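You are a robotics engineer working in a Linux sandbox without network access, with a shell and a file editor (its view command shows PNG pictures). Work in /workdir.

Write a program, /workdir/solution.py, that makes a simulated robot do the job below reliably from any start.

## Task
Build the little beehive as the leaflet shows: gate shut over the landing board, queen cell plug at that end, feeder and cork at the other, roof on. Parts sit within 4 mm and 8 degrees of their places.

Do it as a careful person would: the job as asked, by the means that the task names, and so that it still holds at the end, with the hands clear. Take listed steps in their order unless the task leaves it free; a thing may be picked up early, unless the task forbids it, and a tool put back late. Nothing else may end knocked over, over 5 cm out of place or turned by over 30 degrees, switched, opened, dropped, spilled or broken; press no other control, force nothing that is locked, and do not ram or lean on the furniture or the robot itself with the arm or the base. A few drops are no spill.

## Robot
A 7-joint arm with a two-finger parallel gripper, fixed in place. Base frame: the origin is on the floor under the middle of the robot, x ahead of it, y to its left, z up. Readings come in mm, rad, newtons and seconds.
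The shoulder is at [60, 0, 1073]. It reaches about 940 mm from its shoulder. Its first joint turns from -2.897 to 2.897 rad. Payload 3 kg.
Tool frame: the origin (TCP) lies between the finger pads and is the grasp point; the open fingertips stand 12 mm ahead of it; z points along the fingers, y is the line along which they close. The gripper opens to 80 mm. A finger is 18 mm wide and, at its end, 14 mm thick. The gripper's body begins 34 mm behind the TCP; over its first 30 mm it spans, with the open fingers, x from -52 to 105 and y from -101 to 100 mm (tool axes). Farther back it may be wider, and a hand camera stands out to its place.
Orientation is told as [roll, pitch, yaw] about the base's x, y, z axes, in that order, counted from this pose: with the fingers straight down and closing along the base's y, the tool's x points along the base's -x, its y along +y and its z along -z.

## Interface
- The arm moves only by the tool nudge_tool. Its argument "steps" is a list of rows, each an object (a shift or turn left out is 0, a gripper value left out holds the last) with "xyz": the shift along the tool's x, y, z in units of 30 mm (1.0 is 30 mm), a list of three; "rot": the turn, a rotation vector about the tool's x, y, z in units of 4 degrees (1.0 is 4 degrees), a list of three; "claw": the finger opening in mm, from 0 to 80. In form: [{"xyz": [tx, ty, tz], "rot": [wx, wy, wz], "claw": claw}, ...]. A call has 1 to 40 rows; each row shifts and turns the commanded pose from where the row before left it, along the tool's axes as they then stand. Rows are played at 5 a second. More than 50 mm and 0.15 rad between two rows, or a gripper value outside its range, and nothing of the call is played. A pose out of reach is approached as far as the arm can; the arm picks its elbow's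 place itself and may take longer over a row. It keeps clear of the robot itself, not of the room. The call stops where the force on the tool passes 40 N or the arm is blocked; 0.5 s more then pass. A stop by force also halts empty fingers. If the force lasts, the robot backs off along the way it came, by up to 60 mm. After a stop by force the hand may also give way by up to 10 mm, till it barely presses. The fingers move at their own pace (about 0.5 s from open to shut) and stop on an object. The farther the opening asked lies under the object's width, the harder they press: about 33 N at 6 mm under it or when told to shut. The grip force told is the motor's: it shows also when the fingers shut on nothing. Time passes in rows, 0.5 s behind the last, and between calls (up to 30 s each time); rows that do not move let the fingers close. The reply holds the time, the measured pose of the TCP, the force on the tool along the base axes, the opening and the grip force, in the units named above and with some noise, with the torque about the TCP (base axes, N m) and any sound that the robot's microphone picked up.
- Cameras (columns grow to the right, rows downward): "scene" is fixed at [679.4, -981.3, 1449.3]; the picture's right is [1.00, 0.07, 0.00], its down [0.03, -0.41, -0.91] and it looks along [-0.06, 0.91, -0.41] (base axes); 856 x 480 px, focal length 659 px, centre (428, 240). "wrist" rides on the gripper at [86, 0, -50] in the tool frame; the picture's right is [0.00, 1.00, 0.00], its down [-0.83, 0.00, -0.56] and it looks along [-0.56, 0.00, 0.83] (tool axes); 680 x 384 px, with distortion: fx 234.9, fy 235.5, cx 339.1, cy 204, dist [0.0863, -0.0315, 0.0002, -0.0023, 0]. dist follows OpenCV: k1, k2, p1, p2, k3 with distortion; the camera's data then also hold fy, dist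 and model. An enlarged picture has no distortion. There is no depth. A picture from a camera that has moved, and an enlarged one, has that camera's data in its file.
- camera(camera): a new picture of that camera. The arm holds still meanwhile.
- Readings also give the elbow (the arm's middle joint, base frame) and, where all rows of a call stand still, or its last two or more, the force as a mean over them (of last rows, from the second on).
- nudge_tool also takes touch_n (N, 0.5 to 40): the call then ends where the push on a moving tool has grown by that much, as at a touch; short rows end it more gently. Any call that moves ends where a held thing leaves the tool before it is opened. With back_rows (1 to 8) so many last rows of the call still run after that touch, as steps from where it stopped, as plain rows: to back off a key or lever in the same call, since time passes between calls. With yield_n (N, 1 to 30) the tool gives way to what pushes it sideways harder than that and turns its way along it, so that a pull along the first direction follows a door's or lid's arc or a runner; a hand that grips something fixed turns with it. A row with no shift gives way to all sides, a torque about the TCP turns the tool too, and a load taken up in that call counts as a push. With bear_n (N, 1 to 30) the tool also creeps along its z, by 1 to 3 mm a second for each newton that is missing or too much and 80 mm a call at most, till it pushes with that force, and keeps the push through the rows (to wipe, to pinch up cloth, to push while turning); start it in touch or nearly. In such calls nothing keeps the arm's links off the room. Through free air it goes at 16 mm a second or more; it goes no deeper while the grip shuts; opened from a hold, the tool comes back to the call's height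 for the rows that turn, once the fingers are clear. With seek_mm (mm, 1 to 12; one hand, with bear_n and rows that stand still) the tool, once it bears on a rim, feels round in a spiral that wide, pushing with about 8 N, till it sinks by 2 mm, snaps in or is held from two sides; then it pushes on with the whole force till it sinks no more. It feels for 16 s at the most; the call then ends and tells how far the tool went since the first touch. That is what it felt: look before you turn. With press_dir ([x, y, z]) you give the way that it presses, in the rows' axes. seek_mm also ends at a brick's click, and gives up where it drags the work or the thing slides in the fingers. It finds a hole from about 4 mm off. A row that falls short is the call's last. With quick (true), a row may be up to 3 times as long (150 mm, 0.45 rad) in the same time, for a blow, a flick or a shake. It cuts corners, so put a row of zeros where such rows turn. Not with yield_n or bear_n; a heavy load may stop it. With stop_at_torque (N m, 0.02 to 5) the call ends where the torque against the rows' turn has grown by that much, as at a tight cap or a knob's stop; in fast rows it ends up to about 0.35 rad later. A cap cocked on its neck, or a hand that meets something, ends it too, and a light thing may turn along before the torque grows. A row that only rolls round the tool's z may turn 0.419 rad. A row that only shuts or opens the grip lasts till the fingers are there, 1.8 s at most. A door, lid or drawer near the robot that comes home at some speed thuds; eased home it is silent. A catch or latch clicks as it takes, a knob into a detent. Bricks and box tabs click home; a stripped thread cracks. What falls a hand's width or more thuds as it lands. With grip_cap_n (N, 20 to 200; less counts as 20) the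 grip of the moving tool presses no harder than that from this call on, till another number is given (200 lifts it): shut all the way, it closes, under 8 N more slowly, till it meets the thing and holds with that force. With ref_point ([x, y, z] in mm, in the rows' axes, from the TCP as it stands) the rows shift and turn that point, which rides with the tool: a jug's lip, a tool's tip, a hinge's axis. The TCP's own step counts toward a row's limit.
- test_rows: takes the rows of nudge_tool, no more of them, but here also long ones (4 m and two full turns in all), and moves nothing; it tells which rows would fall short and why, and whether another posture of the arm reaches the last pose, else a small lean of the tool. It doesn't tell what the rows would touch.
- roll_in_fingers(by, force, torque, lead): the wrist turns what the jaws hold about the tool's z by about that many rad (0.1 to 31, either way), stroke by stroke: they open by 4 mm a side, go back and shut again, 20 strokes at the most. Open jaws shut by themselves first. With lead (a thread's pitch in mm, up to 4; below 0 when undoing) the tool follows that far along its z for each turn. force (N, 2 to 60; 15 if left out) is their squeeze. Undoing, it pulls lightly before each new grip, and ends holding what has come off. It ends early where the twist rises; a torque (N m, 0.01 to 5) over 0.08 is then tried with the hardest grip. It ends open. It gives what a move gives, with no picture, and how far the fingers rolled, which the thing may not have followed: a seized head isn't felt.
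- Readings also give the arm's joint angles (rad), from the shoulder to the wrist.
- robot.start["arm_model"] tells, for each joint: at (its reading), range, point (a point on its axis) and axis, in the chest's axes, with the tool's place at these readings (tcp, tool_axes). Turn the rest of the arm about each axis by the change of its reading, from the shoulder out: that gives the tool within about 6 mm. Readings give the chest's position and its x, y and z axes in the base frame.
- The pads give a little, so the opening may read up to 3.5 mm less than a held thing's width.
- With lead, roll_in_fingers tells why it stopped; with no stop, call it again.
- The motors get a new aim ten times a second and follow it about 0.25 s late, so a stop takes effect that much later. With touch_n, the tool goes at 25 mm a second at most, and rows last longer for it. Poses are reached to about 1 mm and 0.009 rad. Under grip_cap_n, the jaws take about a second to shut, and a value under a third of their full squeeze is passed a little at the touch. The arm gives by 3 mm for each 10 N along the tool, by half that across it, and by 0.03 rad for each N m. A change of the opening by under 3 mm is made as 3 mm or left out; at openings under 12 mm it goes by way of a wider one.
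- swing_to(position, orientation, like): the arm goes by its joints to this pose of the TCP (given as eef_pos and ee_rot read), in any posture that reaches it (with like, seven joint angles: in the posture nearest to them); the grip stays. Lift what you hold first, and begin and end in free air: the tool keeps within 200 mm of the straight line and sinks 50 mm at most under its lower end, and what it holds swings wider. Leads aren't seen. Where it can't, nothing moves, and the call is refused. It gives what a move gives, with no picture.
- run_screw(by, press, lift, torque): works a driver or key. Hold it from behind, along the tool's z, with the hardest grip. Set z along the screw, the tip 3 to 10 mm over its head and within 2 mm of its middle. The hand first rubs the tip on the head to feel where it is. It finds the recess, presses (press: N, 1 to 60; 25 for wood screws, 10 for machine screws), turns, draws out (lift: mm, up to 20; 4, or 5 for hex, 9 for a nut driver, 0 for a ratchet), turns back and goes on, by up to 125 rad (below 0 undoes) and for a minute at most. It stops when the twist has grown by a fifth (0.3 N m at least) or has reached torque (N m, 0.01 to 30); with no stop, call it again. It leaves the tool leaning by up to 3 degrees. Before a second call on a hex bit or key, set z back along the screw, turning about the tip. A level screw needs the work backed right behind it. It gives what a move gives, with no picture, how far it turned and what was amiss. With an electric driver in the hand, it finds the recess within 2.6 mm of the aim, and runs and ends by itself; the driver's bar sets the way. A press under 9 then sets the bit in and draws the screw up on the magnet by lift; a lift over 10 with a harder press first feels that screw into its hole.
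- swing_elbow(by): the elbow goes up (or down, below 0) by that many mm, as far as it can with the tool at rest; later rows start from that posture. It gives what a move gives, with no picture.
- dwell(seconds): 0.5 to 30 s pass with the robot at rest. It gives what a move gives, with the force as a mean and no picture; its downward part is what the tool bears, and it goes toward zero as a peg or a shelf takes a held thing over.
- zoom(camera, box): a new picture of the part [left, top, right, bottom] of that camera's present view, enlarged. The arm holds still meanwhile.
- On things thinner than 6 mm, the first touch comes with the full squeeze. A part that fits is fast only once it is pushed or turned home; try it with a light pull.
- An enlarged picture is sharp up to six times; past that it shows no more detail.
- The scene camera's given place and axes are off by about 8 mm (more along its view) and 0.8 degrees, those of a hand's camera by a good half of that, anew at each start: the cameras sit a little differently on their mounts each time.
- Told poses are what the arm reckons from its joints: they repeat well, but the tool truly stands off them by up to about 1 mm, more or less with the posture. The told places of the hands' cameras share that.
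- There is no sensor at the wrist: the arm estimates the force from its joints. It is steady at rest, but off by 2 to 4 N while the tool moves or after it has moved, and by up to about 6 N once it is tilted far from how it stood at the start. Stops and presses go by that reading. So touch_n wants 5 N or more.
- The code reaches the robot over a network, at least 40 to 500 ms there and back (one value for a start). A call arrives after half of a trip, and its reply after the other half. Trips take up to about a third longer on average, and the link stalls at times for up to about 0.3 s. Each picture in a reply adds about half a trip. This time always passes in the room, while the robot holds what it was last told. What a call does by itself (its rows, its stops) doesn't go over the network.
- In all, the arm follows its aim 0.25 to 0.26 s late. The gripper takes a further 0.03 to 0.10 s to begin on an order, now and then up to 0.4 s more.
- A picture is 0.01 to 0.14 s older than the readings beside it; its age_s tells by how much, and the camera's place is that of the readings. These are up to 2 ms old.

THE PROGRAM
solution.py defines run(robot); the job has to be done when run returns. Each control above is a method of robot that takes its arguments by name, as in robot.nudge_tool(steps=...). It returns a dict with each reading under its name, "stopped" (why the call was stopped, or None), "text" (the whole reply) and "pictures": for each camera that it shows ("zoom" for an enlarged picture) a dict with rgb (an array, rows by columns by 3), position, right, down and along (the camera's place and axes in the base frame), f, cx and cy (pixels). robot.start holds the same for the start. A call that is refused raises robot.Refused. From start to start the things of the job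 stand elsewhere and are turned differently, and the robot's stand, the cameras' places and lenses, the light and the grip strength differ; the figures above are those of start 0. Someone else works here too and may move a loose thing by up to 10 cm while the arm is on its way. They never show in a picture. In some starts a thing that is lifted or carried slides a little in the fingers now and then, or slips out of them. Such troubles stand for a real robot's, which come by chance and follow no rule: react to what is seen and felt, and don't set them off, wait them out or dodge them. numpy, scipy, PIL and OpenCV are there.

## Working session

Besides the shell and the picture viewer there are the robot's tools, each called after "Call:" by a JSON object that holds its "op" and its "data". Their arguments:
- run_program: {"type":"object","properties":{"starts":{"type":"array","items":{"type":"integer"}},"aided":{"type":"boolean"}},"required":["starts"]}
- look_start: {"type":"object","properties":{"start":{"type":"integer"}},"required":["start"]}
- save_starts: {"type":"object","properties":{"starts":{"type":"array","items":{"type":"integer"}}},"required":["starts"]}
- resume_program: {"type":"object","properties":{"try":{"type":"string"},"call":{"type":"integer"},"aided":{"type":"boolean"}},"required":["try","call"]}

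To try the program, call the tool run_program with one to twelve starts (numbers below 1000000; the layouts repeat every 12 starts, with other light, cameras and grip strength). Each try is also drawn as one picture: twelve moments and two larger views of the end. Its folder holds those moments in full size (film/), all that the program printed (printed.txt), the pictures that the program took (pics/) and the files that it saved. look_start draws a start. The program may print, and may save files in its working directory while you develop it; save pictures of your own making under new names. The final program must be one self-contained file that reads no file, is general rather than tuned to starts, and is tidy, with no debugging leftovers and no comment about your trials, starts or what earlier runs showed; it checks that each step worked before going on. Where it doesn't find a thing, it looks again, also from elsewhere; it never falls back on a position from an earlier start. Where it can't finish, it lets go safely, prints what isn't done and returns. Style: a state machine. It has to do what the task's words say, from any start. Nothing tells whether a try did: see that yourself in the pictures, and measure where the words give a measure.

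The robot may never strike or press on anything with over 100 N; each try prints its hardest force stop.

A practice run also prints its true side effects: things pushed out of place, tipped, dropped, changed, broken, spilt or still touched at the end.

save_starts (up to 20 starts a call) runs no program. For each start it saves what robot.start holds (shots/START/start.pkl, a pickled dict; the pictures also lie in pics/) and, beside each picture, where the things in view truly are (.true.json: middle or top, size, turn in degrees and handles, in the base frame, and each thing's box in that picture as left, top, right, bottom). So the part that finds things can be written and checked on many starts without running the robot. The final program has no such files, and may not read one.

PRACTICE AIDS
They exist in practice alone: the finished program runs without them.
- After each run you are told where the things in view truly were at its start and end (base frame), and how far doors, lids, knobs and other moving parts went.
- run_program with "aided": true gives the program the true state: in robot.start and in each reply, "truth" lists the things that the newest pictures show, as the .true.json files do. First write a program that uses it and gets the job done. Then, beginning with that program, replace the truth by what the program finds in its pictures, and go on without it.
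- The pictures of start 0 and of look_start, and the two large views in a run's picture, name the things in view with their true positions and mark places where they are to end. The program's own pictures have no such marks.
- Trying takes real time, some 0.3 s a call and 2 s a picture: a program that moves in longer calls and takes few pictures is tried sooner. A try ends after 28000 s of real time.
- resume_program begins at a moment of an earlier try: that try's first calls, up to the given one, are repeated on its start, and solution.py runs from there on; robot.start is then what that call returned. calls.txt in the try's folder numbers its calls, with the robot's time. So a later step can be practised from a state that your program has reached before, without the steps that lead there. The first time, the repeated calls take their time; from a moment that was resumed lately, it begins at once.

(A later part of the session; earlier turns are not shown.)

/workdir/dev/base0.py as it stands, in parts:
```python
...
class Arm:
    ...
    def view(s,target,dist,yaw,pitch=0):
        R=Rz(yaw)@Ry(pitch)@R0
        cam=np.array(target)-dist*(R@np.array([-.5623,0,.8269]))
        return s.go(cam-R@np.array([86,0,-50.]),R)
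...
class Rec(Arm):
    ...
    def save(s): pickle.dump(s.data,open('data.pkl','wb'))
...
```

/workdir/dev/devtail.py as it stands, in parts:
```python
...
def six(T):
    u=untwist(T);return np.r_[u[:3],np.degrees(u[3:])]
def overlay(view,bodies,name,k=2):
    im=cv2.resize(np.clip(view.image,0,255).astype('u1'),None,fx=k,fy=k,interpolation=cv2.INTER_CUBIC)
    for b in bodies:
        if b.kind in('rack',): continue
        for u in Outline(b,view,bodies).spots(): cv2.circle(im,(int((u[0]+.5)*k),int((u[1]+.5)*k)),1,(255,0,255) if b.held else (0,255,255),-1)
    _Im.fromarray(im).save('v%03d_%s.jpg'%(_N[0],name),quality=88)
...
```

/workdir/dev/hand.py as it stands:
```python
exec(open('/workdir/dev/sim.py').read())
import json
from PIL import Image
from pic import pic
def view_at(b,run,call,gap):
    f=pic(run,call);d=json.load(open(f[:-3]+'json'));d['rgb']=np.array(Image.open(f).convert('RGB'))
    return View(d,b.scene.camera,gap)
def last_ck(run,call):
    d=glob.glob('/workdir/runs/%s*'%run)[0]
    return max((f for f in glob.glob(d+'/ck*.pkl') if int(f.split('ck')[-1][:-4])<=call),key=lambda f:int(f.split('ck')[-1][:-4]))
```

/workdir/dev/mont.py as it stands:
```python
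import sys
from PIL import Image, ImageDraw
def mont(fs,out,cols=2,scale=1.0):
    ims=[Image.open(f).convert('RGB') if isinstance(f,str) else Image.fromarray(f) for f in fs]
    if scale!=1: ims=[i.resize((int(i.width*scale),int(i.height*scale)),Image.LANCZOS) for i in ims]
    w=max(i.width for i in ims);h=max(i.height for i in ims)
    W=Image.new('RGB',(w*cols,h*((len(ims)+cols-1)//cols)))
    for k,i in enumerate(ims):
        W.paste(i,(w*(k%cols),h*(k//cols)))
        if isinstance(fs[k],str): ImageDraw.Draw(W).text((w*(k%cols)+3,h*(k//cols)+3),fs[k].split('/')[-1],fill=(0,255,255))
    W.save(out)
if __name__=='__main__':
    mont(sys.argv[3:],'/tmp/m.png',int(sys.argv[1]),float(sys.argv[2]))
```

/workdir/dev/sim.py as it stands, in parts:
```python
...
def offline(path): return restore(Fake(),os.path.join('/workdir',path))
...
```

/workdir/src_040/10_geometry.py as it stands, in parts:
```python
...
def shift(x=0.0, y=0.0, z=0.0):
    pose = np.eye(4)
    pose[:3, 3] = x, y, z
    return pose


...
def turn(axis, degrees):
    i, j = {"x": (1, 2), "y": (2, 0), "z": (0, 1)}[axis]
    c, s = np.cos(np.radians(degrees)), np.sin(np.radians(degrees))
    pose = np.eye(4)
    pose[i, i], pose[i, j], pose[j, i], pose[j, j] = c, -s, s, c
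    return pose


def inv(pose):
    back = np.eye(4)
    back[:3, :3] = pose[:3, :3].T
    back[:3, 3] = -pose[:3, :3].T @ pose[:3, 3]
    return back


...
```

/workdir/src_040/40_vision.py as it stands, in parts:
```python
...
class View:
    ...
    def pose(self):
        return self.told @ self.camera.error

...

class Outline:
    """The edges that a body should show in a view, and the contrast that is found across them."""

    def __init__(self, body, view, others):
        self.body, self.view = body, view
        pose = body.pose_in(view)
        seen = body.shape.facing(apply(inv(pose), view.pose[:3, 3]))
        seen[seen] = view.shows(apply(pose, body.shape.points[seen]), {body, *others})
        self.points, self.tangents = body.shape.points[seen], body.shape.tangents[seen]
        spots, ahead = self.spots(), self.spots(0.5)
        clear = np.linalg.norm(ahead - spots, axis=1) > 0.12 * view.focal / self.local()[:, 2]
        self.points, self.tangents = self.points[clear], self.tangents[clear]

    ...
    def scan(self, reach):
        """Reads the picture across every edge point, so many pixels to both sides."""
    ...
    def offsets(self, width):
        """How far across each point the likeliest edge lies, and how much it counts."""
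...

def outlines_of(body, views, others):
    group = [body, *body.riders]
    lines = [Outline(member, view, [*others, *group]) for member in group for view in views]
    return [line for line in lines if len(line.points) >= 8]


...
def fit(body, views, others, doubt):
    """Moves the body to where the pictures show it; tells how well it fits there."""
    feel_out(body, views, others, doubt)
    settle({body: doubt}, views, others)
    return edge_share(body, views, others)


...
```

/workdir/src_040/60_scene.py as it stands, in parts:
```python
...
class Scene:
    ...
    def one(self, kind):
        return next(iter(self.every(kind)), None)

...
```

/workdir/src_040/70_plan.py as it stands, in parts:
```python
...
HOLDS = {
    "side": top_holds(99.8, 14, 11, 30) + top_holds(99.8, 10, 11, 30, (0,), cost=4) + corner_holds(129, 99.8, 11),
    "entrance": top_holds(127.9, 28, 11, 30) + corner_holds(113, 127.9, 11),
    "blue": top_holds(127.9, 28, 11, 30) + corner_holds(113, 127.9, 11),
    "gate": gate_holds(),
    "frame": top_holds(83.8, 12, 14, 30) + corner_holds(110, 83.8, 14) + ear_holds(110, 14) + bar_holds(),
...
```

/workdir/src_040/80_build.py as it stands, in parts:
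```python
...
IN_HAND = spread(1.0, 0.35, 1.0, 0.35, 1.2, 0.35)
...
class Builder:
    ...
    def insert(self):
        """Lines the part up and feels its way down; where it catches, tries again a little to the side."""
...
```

```bash
cd /workdir; sed -n 60,140p src/20_parts.py; sed -n 70,110p src/70_plan.py; ls runs/040_start161 | head -30; ls runs/040_start161/pics | head -5
```

```text
def stand_shape():
    screws = [disc(6.3, (0, 21.5), x=15 * a, y=9 * b) for a in SIGNS for b in SIGNS]
    return Shape([box(50, (3.3 * a, 15 * a), (0, 21.5)) for a in SIGNS], "pine", screws, spacing=2)


def block_shape():
    holes = [disc(12.5, (0, 29.8), x=30 * a) for a in SIGNS]
    screws = [disc(6.3, (0, 29.8), x=52 * a, y=10.8 * a) for a in SIGNS]
    return Shape([box(120, 36, (0, 29.8))], "pine", holes + screws)


def rack_shape(width, ends):
    return Shape([box(width, ends[k:k + 2], (0, 18)) for k in range(0, len(ends), 2)], "pine", spacing=4)


SHAPES = {
    "hive": hive_shape(),
    "side": side_shape(),
    "entrance": entrance_shape(),
    "blue": Shape([box(112.9, 10.8, (0, 127.9))], "blue"),
    "gate": Shape([box(35.9, 5, (0, 89.8)), box(15.8, (-17.6, -2.5), (68, 87.7), "teak")], "metal", spacing=1.5),
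    "frame": frame_shape(),
    "feeder": feeder_shape(),
    "cover": cover_shape(),
    "plug": Shape(turned([(20, 0), (20, 12), (17.8, 14)]) + turned([(10, -10), (11, -8), (11, 0)])
                  + turned([(4, -28), (8, -23), (8.6, -10)], "cell"), "amber", spacing=1.5),
    "cork": Shape(turned([(20.2, 0), (21, 10), (18, 14)]) + turned([(9.2, -8), (11, -5.5), (11, 0)]), "cork",
                  spacing=1.5),
    "roof": roof_shape(),
    "stand": stand_shape(),
    "block": block_shape(),
    "wall rack": rack_shape(109, (-18.4, -6.5, 6.5, 63.3, 76.3, 133.2, 146.6, 214, 245, 256.4)),
    "frame rack": rack_shape(99, (-152, -140.4, -118.8, -73, -56.9, -8.1, 8.1, 56.9, 73.3, 84.7)),
    "leaflet": Shape([box(420, 2, (0, 306))], "metal", spacing=5),
    "easel": Shape([box(470, (-2, 22), (0, 330))], "metal", spacing=6),
}


def laid(kind, axis="x", degrees=0, spin=0):
    """The pose of a thing that is spun and tipped over like this and rests on the plane z = 0."""
    pose = turn(axis, degrees) @ turn("z", spin)
    return raised(pose, -apply(pose, SHAPES[kind].points)[:, 2].min())


# How things stand on the table, and how else they may come to rest, the more usual ways first.
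STANCES = {kind: np.eye(4) for kind in SHAPES}
STANCES.update(gate=laid("gate", "x", 77.5), plug=laid("plug", "x", 90), cork=laid("cork", "x", 90),
               leaflet=laid("leaflet", "x", -30))
RESTS = {kind: [stance] for kind, stance in STANCES.items()}
RESTS["gate"] += [laid("gate", "x", 100), laid("gate", "x", -90), np.eye(4),
                  *(laid("gate", "x", 90, 57 * a) for a in SIGNS)]
RESTS["plug"] += [laid("plug", "x", angle) for angle in (76.3, 180)]
RESTS["cork"] += [laid("cork", "x", angle) for angle in (0, 55, 180)]
GATE_OFF_KNOB = shift(0, -17.6, 68) @ turn("x", -12.5) @ shift(0, 17.6, -68)
GATE_IN_SLOT = shift(y=-4.9) @ turn("x", -28.5)
USUAL_RESTS = {"gate": 4, "wall rack": 0, "frame rack": 0}
ON_END = {"side": 90, "entrance": 90, "blue": 90, "frame": 78.1, "feeder": 74.4}
LEANS = {"gate": 3, "plug": 0.3, "cork": 0.3, "leaflet": 1, "side": 0.5, "entrance": 0.5, "blue": 0.5, "frame": 0.5}


def finger_solids(gap, margin=0.0):
    steps = ((0, 14.4, -6, 12, 18), (8, 18, -10, -6, 19), (10, 20.2, -14, -10, 19), (11, 22.3, -18, -14, 20),
             (11, 25.5, -34, -18, 22))
    return [box(width + 2 * margin, np.multiply((gap / 2 + inner - margin, gap / 2 + outer + margin), a),
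                (back - margin, front + margin))
            for a in SIGNS for inner, outer, back, front, width in steps]


@functools.lru_cache(None)
def hand_shape(gap):
    """The gripper in the tool frame, with its camera and the wrist behind it."""
    solids = [box(38, 202, (-64, -34)), box(58, 204, (-115, -64)), box((-53, -29), 26, (-81, -43)),
              box((70, 106), 26, (-84, -49)), box((28, 70), 12, (-100, -68)), disc(104, (-260, -115))]
    return Shape(solids + finger_solids(gap), spacing=4)


@functools.lru_cache(None)
def blind_shape(gap):
    """What the gripper hides from its own camera."""
    return Shape([box(42, 204, (-64, -32))] + finger_solids(gap, 1.5), spacing=20)

def bar_holds():
    """Grips across the side bar of a frame that lies or leans, by which it is stood upright."""
    holds = []
    for side, face, lean in itertools.product(SIGNS, SIGNS, (30, 45, 58)):
        holds += pinches((52 * side, face * (2.7 + lowest_corner(lean)[1]), 60), 6, 20, ACROSS, face * (90 - lean), 10)
    return holds


def gate_holds():
    """Grips on the knob; across the top, clear of the wall behind the rails; and others for moving it aside."""
    holds = pinches((0, -7.5, 93.5), 20, 36, cost=6)
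    for tilt, point in ((0, (-13.2, 88)), (9, (-13.2, 89)), (-15, (-13.5, 88)), (-30, (-15, 87)), (-45, (-19.5, 79)),
                        (-55, (-19.5, 79))):
        holds += pinches((0, *point), 16, 34, ACROSS, tilt, abs(tilt) / 15)
    for tilt in (32, 39, 46, 51):
        ahead, depth = lowest_corner(tilt)
        holds += pinches((0, -3 - ahead, 83 - 5.5 / np.tan(np.radians(tilt)) + depth), 36, 52, ACROSS, tilt)
    for along, lean in itertools.product((68, 45, 20), (-30, -15, 0, 15, 30, 45)):
        lift = max(2, (1.8 + lowest_corner(lean)[1] - apply(STANCES["gate"], [0, 0, along])[2]) / STANCES["gate"][2, 1])
        holds += pinches((0, lift, along), 36, 52, ACROSS, 77.5 + lean, 1 + lift / 5)
    holds += pinches((0, 3, 10), 36, 52, ACROSS, 100)
    for (yaws, width), lean in itertools.product(((ACROSS, 16), ((0, 180), 20)), (0, -15, 15, -30, 30)):
        knob_up = pinches((0, 0, 4.3 + lowest_corner(lean)[1]), width, width + 16, yaws, lean, 8)
        holds += [Hold(shift(z=78) @ turn("x", 90) @ hold.pose, width, width + 16, 8) for hold in knob_up]
    return holds


ACROSS, ALL_ROUND = (90, 270), tuple(range(0, 360, 30))


def peg_holds(width):
    """Grips on a peg's head: from above as it stands; aslant as it lies, to stand it up; or just to move it aside."""
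    holds = pinches((0, 0, 15), width, width + 14, ALL_ROUND)
    for tilt in (41, 47, 53):
        stem_hidden, stem_in_view = pinches((0, 6.8, 14), width, width + 14, ACROSS, tilt)
        holds += [stem_in_view, dataclasses.replace(stem_hidden, cost=2)]
    holds += [Hold(turn("z", yaw) @ hold.pose, width, width + 14, hold.cost + 4)
              for hold in top_holds(14, 11.5, width, width, (20, 35)) for yaw in ALL_ROUND]
    holds += pinches((0, 2, -2), width, width + 14, ACROSS, 135, 8)
    for skew, lean in itertools.product((0, -14, 14, -28, 28), (0, 20, 40)):
calls.txt
ck117.pkl
ck143.pkl
ck42.pkl
ck67.pkl
ck92.pkl
film
film.png
log.txt
pics
printed.txt
solution.py
v046_sight_side.jpg
v056_line_side.jpg
v058_line_side.jpg
v067_check0_side.jpg
v067_check1_side.jpg
v071_sight_side.jpg
v081_line_side.jpg
v083_line_side.jpg
v092_check0_side.jpg
v092_check1_side.jpg
v096_sight_entrance.jpg
v1002_refind_gate.jpg
v1007_sight_gate.jpg
v106_line_entrance.jpg
v108_line_entrance.jpg
v117_check0_entrance.jpg
v117_check1_entrance.jpg
v122_sight_blue.jpg
000_scene.json
000_scene.png
000_wrist.json
000_wrist.png
005_zoom.json
```

```bash
cd /workdir; cat dev/pic.py; cat dev/devtail.py; sed -n 100,228p src/10_geometry.py
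```

```text
import sys,glob
def pic(run,call):
    d=glob.glob('/workdir/runs/%s*'%run)[0]
    z=[int(l.split()[0]) for l in open(d+'/calls.txt') if 'zoom' in l]
    return sorted(glob.glob(d+'/pics/*_zoom.png'),key=lambda f:int(f.split('/')[-1].split('_')[0]))[z.index(call)]
if __name__=='__main__': print(*[pic(sys.argv[1],int(c)) for c in sys.argv[2:]])
# ---- dev instrumentation
import pickle as _pk, time as _time, os as _os
from PIL import Image as _Im
_LOG=open('log.txt','w');_T0=_time.time();_N=[0];FORCE=[0]
np.set_printoptions(precision=2,suppress=True,linewidth=200)
def log(*a):
    print('[%d %ds]'%(_N[0],_time.time()-_T0),*a,file=_LOG,flush=True)
class _Spy:
    def __init__(s,r): s.r=r;s.start=r.start;s.Refused=r.Refused;s.truth=r.start.get('truth')
    def __getattr__(s,n):
        f=getattr(s.r,n)
        def g(**k):
            _N[0]+=1;rep=f(**k)
            if 'ft_force' in rep: FORCE[0]=np.array(rep['ft_force'])
            if rep.get('truth'): s.truth=rep['truth']
            if rep.get('stopped'): log('  stop:',rep['stopped'],np.round(rep['ft_force'],1))
            if n=='nudge_tool' and ('short' in rep['text'] or DEV.get('verbose')): log('  text:',rep['text'][:300].replace(chr(10),' | '))
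            return rep
        return g
def six(T):
    u=untwist(T);return np.r_[u[:3],np.degrees(u[3:])]
def overlay(view,bodies,name,k=2):
    im=cv2.resize(np.clip(view.image,0,255).astype('u1'),None,fx=k,fy=k,interpolation=cv2.INTER_CUBIC)
    for b in bodies:
        if b.kind in('rack',): continue
        for u in Outline(b,view,bodies).spots(): cv2.circle(im,(int((u[0]+.5)*k),int((u[1]+.5)*k)),1,(255,0,255) if b.held else (0,255,255),-1)
    _Im.fromarray(im).save('v%03d_%s.jpg'%(_N[0],name),quality=88)
def checkpoint(b):
    sc=b.scene;c=sc.camera;ix=sc.bodies.index
    _pk.dump(dict(bodies=[(x.kind,x.pose,[ix(r) for r in x.riders]) for x in sc.bodies],built={k:ix(v) for k,v in b.built.items()},table=sc.table,bearing=sc.bearing,outposts=sc.outposts,ground=sc.ground,
        error=c.error,seat=c.seat,tone=c.table_tone,lens={k:(v if k!='rgb' else np.zeros(v.shape,'u1')) for k,v in c.lens.items()},shoulder=b.arm.shoulder),open('ck%d.pkl'%(_N[0]+_BASE[0]),'wb'))
    log('CHECKPOINT',_N[0]+_BASE[0],len(b.built),'table %.1f'%sc.table)
_BASE=[0]
def restore(robot,path):
    d=_pk.load(open(path,'rb'));_BASE[0]=int(path.split('ck')[-1][:-4])
    rep=robot.dwell(seconds=.5);st=dict(robot.start);st.update(rep)
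    st['pictures']=dict(wrist=d['lens'],scene=dict(position=[0,0,2000.],along=[.1,0,-1.]));st['arm_model']=dict(point=[d['shoulder']-st['chest position']]);robot.start=st
    b=Builder(robot);sc=b.scene;c=sc.camera
    sc.bodies=[Body(k if k!='rack' else 'cork',p if k!='rack' else shift(z=-999)) for k,p,_ in d['bodies']]
    for x,(_,_,r) in zip(sc.bodies,d['bodies']): x.riders=[sc.bodies[i] for i in r]
    b.built={k:sc.bodies[i] for k,i in d['built'].items()};sc.table=d['table'];sc.bearing=d['bearing'];sc.outposts=d['outposts'];sc.ground=d.get('ground',cv2.convexHull(np.float32(sc.outposts)))
    sc.bodies=[x for x in sc.bodies if x.pose[2,3]>0]
    c.error,c.seat,c.table_tone=d['error'],d['seat'],d['tone'];c.seats=[0]*20
    return b
def run(robot):
    robot=_Spy(robot)
    global MOST_SETBACKS
    MOST_SETBACKS=DEV.get('setbacks',MOST_SETBACKS)
    if DEV.get('steps'): del STEPS[DEV['steps']:]
    if DEV.get('ck'): b=restore(robot,DEV['ck']);b.survey=b.choose;b.run()
    else: Builder(robot).run()
    def __init__(self, outline, bottom, top, paint, taper=1.0):
        self.outline, self.paint = np.array(outline, float), paint
        self.bottom, self.top, self.taper = bottom, top, taper
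        self.round = len(outline) > 4
        foot = np.c_[self.outline, np.full(len(outline), bottom)]
        sides = unit(np.cross(np.roll(foot, -1, 0) - foot, foot * (taper - 1, taper - 1, 0) + (top - bottom) * UP))
        self.normals = np.vstack([sides, -UP, UP])
        self.offsets = np.r_[(sides * foot).sum(1), -bottom, top]

    def edges(self):
        """Yields the two ends, the two faces' normals and whether the edge is only a limb."""
        for k, here in enumerate(self.outline):
            there = self.outline[(k + 1) % len(self.outline)]
            side = self.normals[k]
            yield np.r_[here, self.bottom], np.r_[there, self.bottom], side, -UP, False
            yield np.r_[here * self.taper, self.top], np.r_[there * self.taper, self.top], side, UP, False
            before = self.normals[(k - 1) % len(self.outline)]
            yield np.r_[here, self.bottom], np.r_[here * self.taper, self.top], side, before, self.round

    def faces(self, spacing):
        """Yields points spread over the faces, clear of the edges, each with its normal."""
        low, high = np.r_[self.outline.min(0), self.bottom], np.r_[self.outline.max(0), self.top]
        counts = np.maximum(np.round((high - low) / spacing), 1)
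        grid = [a + (b - a) * (np.arange(n) + 0.5) / n for a, b, n in zip(low, high, counts)]
        for x, y in itertools.product(*grid[:2]):
            if (self.normals[:-2, :2] @ (x, y) < self.offsets[:-2] - 0.9).all():
                yield np.r_[x, y, self.bottom, -UP]
                yield np.r_[x, y, self.top, UP]
        for k in range(0, len(self.outline), 3 if self.round else 1):
            here, there = self.outline[k], self.outline[(k + 1) % len(self.outline)]
            count = max(1, round(np.linalg.norm(there - here) / spacing))
            for share, z in itertools.product((np.arange(count) + 0.5) / count, grid[2]):
                yield np.r_[here + share * (there - here), z, self.normals[k]]

    def distance(self, points):
        """A lower bound of the distance from the points; negative inside."""
        return (points @ self.normals.T - self.offsets).max(1)

    def hides(self, points, eye):
        """Which points have this solid between them and the eye."""
        start = points @ self.normals.T - self.offsets + 0.15
        slope = (self.normals @ eye - self.offsets + 0.15) - start
        slope[abs(slope) < 1e-9] = 1e-9
        crossing = -start / slope
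        enter = np.where(slope < 0, crossing, 0).max(1)
        leave = np.where(slope > 0, crossing, 1).min(1)
        return enter < leave


def box(x, y, z, paint=None):
    """A box from three ranges; a single number is a width about zero."""
    (x0, x1), (y0, y1), (z0, z1) = (sorted(r) if np.ndim(r) else (-r / 2, r / 2) for r in (x, y, z))
    return Prism([(x0, y0), (x1, y0), (x1, y1), (x0, y1)], z0, z1, paint)


def disc(diameter, z, paint=None, x=0.0, y=0.0, taper=1.0):
    around = np.linspace(0, 2 * np.pi, 24, endpoint=False)
    return Prism(np.c_[np.cos(around), np.sin(around)] * diameter / 2 + (x, y), *z, paint, taper)


def turned(profile, paint=None):
    """The solids of a turned piece, from its diameters at rising heights."""
    return [disc(a, (low, high), paint, taper=b / a) for (a, low), (b, high) in zip(profile, profile[1:])]


class Shape:
    """A union of prisms, with points along its outer edges, round its marks and over its skin."""

    def __init__(self, solids, paint=None, marks=(), spacing=2.5):
        self.solids, self.marks = solids, marks
        rows = []
        for solid in list(solids) + list(marks):
            for a, b, first, second, limb in solid.edges():
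                if solid in marks:
                    if second[2] < 1:
                        continue
                    first = UP
                count = max(1, int(round(np.linalg.norm(b - a) / spacing)))
                for share in (np.arange(count) + 0.5) / count:
                    rows.append(np.r_[a + share * (b - a), unit(b - a), first, second, limb])
        rows = np.array(rows)
        points, first, second = rows[:, :3], rows[:, 6:9], rows[:, 9:12]
        is_mark = (first == second).all(1)
        outer = np.ones(len(rows), bool)
        for probe in (first + second, first - 0.5 * second, second - 0.5 * first):
            outer &= self.distance(points + 0.1 * probe) > 0
        rows = rows[outer | is_mark]
        self.points, self.tangents = rows[:, :3], rows[:, 3:6]
        self.first, self.second, self.limb = rows[:, 6:9], rows[:, 9:12], rows[:, 12] > 0
        self.low, self.high = self.points.min(0), self.points.max(0)
        self.middle = (self.low + self.high) / 2
        self.radius = np.linalg.norm(self.points - self.middle, axis=1).max()
        faces = [(row, solid.paint or paint) for solid in solids for row in solid.faces(3 * spacing)]
        rows = np.array([row for row, _ in faces])
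        outer = self.distance(rows[:, :3] + 0.1 * rows[:, 3:]) > 0
        for mark in marks:
            outer &= mark.distance(rows[:, :3]) > 1
        self.skin, self.normals = rows[outer, :3], rows[outer, 3:]
        self.paints = np.array([name for _, name in faces])[outer]
        self.cloud = np.vstack([self.points[::2], self.skin])

    def distance(self, points):
        return np.min([solid.distance(points) for solid in self.solids], axis=0)

    def hides(self, points, eye):
        hidden = np.zeros(len(points), bool)
        rays = points - eye
        nearest = np.clip(rays @ (self.middle - eye) / (rays * rays).sum(1), 0, 1)
        near = np.linalg.norm(eye + nearest[:, None] * rays - self.middle, axis=1) < self.radius + 2
        if near.any():
            hidden[near] = np.any([solid.hides(points[near], eye) for solid in self.solids], axis=0)
        return hidden

    def facing(self, eye):
        """Which edge points can show from the eye, if nothing is in between."""
        rays = eye - self.points
        first, second = (rays * self.first).sum(1) > 0, (rays * self.second).sum(1) > 0
        return np.where(self.limb, first != second, first | second)


def separation(a, a_pose, b, b_pose, limit):
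    """How far two shapes are apart, up to the limit; negative where they overlap."""
    relative = inv(b_pose) @ a_pose
    if np.linalg.norm(apply(relative, a.middle) - b.middle) < a.radius + b.radius + limit:
        for points, shape in ((apply(relative, a.cloud), b), (apply(inv(relative), b.cloud), a)):
            near = points[((points > shape.low - max(limit, 0)) & (points < shape.high + max(limit, 0))).all(1)]
            if len(near):
                limit = min(limit, shape.distance(near).min())
    return limit
```

```bash
cd /workdir; cat > /tmp/g1.py <<'EOF'
import sys
sys.path.insert(0,'/workdir/dev'); exec(open('/workdir/dev/hand.py').read())
b=offline(last_ck('040_start161',143))
g=b.scene.one('gate'); g.held=True
h=[h for h in HOLDS['gate'] if abs(h.approach[2,3]-93.09)<.1 and abs(h.approach[1,3]-.66)<.1]
h=min(h,key=lambda h:np.linalg.norm(six(h.approach)[3:]-[96.85,-96.85,46.2]))
print(six(h.pose),six(h.approach))
fs=[]
for call in (183,190,196,200):
    v=view_at(b,'040_start161',call,35)
    Image.fromarray(np.clip(v.image,0,255).astype('u1')).save('/tmp/raw%d.png'%call); fs.append('/tmp/raw%d.png'%call)
    row=[]
    for a in range(-30,16,3):
        # pivot about pad contact
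        P=shift(z=7)
        g.pose=P@turn('y',a)@inv(P)@inv(h.pose)
        s=fit(g,[v],b.scene.bodies,IN_HAND)
        row.append((a,round(s,2),six(g.pose@h.pose)[[0,2,4]].round(1).tolist()))
    print(call); [print('  ',r) for r in row]
EOF
python3 /tmp/g1.py; python3 dev/mont.py 2 1.3 /tmp/raw183.png /tmp/raw190.png /tmp/raw196.png /tmp/raw200.png
```

```text
[  0.     0.66  93.09  96.85 -96.85  46.2 ] [  0.     0.66  93.09  96.85 -96.85  46.2 ]
183
   (-30, 0.35, [4.4, -0.1, -28.4])
   (-27, 0.45, [3.5, 0.3, -25.5])
   (-24, 0.48, [3.4, 0.3, -24.8])
   (-21, 0.6, [3.9, -0.4, -19.3])
   (-18, 0.62, [1.1, 1.2, -17.7])
   (-15, 0.62, [1.4, 1.0, -17.7])
   (-12, 0.68, [3.3, -0.6, -10.7])
   (-9, 0.88, [2.3, -0.1, -8.3])
   (-6, 0.87, [1.3, 0.3, -5.7])
   (-3, 0.87, [1.4, 0.2, -5.8])
   (0, 0.87, [1.5, -0.2, 0.3])
   (3, 0.85, [0.6, 0.1, 3.7])
   (6, 0.82, [-0.9, 0.9, 4.2])
   (9, 0.59, [-1.7, 1.0, 9.9])
   (12, 0.54, [-1.8, 0.9, 11.0])
   (15, 0.42, [-1.5, 0.4, 15.9])
190
   (-30, 0.28, [2.6, 1.6, -29.4])
   (-27, 0.29, [2.8, 1.4, -28.2])
   (-24, 0.36, [5.0, -0.8, -25.1])
   (-21, 0.56, [4.3, -0.0, -18.5])
   (-18, 0.58, [2.9, 0.8, -16.8])
   (-15, 0.6, [3.1, 0.4, -12.9])
   (-12, 0.82, [1.7, 1.1, -10.8])
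   (-9, 0.79, [2.8, -0.5, -7.9])
   (-6, 0.81, [2.5, -0.3, -7.1])
   (-3, 0.81, [2.4, -0.3, -6.8])
   (0, 0.71, [0.9, 0.3, -2.7])
   (3, 0.75, [1.3, 0.4, 3.3])
   (6, 0.74, [1.2, 0.4, 3.6])
   (9, 0.63, [-0.0, -1.1, 5.2])
   (12, 0.43, [-1.1, 0.2, 13.9])
   (15, 0.44, [-3.2, 1.2, 16.2])
196
   (-30, 0.29, [2.8, 1.4, -28.7])
   (-27, 0.3, [0.9, 1.7, -28.5])
   (-24, 0.37, [2.9, 1.1, -22.9])
   (-21, 0.59, [4.1, 0.1, -18.2])
   (-18, 0.6, [3.3, 0.5, -17.2])
   (-15, 0.8, [3.0, 0.4, -12.5])
   (-12, 0.8, [3.0, -0.3, -12.2])
   (-9, 0.8, [2.8, -0.5, -7.9])
   (-6, 0.78, [2.4, 0.4, -6.5])
   (-3, 0.74, [1.3, 0.1, -3.2])
   (0, 0.7, [1.0, 0.8, -1.0])
   (3, 0.71, [-0.9, 1.6, 4.6])
   (6, 0.75, [1.3, -0.4, 4.7])
   (9, 0.71, [-3.3, 2.1, 5.1])
   (12, 0.45, [-0.9, 0.9, 13.1])
   (15, 0.44, [-2.7, 1.1, 13.8])
200
   (-30, 0.31, [3.0, 0.4, -30.3])
   (-27, 0.32, [3.8, -0.5, -27.8])
   (-24, 0.57, [2.7, -0.2, -21.9])
   (-21, 0.81, [4.9, -0.3, -19.7])
   (-18, 0.67, [4.1, 0.2, -18.7])
   (-15, 0.76, [2.6, 0.8, -13.3])
   (-12, 0.76, [3.2, -0.6, -12.3])
   (-9, 0.86, [2.2, -1.1, -5.9])
   (-6, 0.83, [2.1, -1.0, -5.7])
   (-3, 0.8, [1.1, -0.6, -2.4])
   (0, 0.8, [0.6, -0.4, -0.5])
   (3, 0.83, [1.0, -1.0, 4.7])
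   (6, 0.83, [0.6, -0.8, 4.9])
   (9, 0.8, [-0.6, 0.0, 4.0])
   (12, 0.49, [-2.4, 0.9, 12.5])
   (15, 0.44, [-2.4, 0.8, 14.5])
```

View /tmp/m.png

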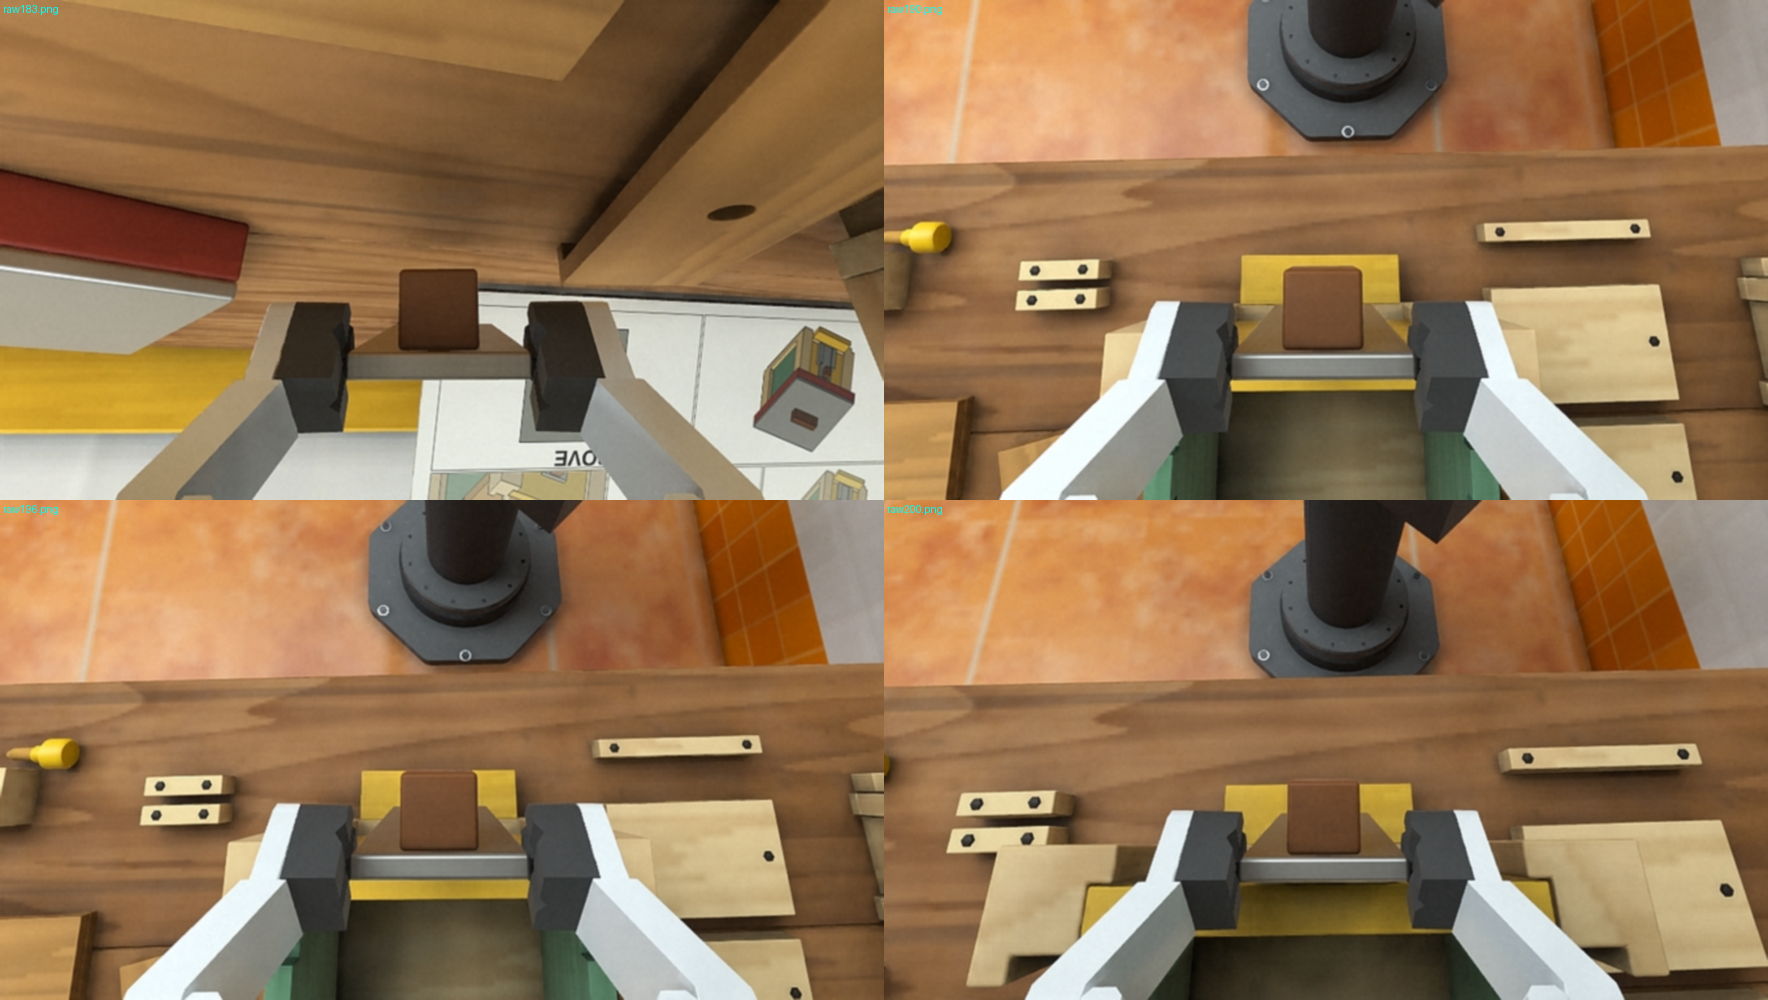

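```bash
cd /workdir; cat > /tmp/g2.py <<'EOF'
import sys,re
sys.path.insert(0,'/workdir/dev'); exec(open('/workdir/dev/hand.py').read())
src=open('/workdir/src/40_vision.py').read()
i=src.index('class Outline'); j=src.index('def outlines_of')
exec(src[i:j].replace('0.12 * view.focal','0.04 * view.focal'))
def marks(body,views,others):
    found=[]
    for line in outlines_of(body,views,others):
        line.scan(3); o,w=line.offsets(1.0); found.append(w*np.exp(-.5*(o/.9)**2))
    return np.concatenate(found) if found else np.zeros(1)
b=offline(last_ck('040_start161',143))
g=b.scene.one('gate'); g.held=True
h=[h for h in HOLDS['gate'] if abs(h.approach[2,3]-93.09)<.1 and abs(h.approach[1,3]-.66)<.1]
h=min(h,key=lambda h:np.linalg.norm(six(h.approach)[3:]-[96.85,-96.85,46.2]))
for call in (183,190,196,200):
    v=view_at(b,'040_start161',call,35)
    row=[]
    for a in range(-12,19,3):
        P=shift(z=7)
        g.pose=P@turn('y',a)@inv(P)@inv(h.pose)
        s=fit(g,[v],b.scene.bodies,IN_HAND); m=marks(g,[v],b.scene.bodies)
        row.append((a,round(s,2),len(m),round(float((m-.4).sum()),1),six(g.pose@h.pose)[[0,2,4]].round(1).tolist(),g.pose))
    print(call); [print('  ',r[:-1]) for r in row]
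    g.pose=max(row,key=lambda r:r[3])[-1]; _N[0]=call; overlay(v,[g],'t')
EOF
python3 /tmp/g2.py; python3 dev/mont.py 2 0.65 /tmp/v183_t.jpg /tmp/v190_t.jpg /tmp/v196_t.jpg /tmp/v200_t.jpg
```

```text
183
   (-12, 0.87, 75, 35.2, [2.0, 0.0, -7.6])
   (-9, 0.85, 75, 34.1, [2.3, -0.1, -8.2])
   (-6, 0.87, 75, 35.3, [1.3, 0.3, -5.7])
   (-3, 0.87, 75, 35.4, [1.4, 0.2, -6.1])
   (0, 0.89, 169, 82.2, [-1.4, 1.5, 0.3])
   (3, 0.89, 169, 82.1, [-1.5, 1.6, 0.3])
   (6, 0.42, 183, 2.8, [-0.6, 0.7, 4.1])
   (9, 0.36, 210, -8.2, [-1.8, 1.0, 9.8])
   (12, 0.36, 210, -7.9, [-2.0, 1.0, 11.1])
   (15, 0.35, 213, -10.5, [-1.5, 0.4, 15.7])
   (18, 0.37, 230, -7.0, [-1.6, 0.3, 17.6])
190
   (-12, 0.57, 75, 12.6, [2.0, -1.9, -8.7])
   (-9, 0.79, 75, 29.3, [2.9, -0.5, -8.2])
   (-6, 0.81, 75, 30.7, [2.5, -0.3, -7.1])
   (-3, 0.47, 163, 10.9, [2.3, -1.3, -5.3])
   (0, 0.73, 199, 64.7, [-1.9, 0.8, 5.0])
   (3, 0.73, 197, 65.5, [0.5, -1.4, 5.0])
   (6, 0.72, 199, 63.8, [-2.0, 0.9, 5.1])
   (9, 0.72, 200, 64.4, [-2.1, 1.0, 5.1])
   (12, 0.39, 214, -2.3, [-3.1, 1.2, 16.0])
   (15, 0.38, 215, -5.2, [-3.1, 1.2, 16.2])
   (18, 0.39, 216, -2.9, [-3.4, 1.3, 16.8])
196
   (-12, 0.81, 190, 78.1, [1.1, 1.2, -8.7])
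   (-9, 0.92, 188, 97.2, [2.8, -0.4, -8.3])
   (-6, 0.78, 75, 28.4, [2.4, 0.4, -6.5])
   (-3, 0.65, 183, 45.1, [2.3, -1.2, -5.7])
   (0, 0.79, 186, 72.0, [-0.6, 0.7, 4.4])
   (3, 0.75, 196, 68.8, [-1.4, 0.5, 5.0])
   (6, 0.79, 187, 72.6, [-0.7, 0.7, 4.5])
   (9, 0.79, 186, 72.0, [-0.8, 0.8, 4.5])
   (12, 0.37, 213, -7.3, [-2.6, 1.0, 13.8])
   (15, 0.37, 213, -7.1, [-2.8, 1.1, 13.8])
   (18, 0.33, 231, -16.1, [-2.7, 0.9, 17.3])
200
   (-12, 0.75, 76, 26.6, [3.2, -0.5, -12.2])
   (-9, 0.82, 183, 76.1, [2.1, -1.0, -5.7])
   (-6, 0.8, 165, 66.4, [2.1, -1.0, -5.5])
   (-3, 0.86, 75, 34.1, [2.1, -1.0, -5.9])
   (0, 0.85, 192, 86.0, [-0.5, -0.1, 4.8])
   (3, 0.85, 193, 86.0, [-0.7, 0.0, 4.9])
   (6, 0.84, 194, 86.2, [-0.5, -0.1, 4.8])
   (9, 0.84, 194, 86.0, [-0.5, -0.1, 4.8])
   (12, 0.37, 211, -6.9, [-2.5, 0.9, 12.5])
   (15, 0.36, 213, -8.2, [-2.5, 0.9, 14.5])
   (18, 0.35, 230, -11.5, [-2.1, 0.4, 18.2])
```

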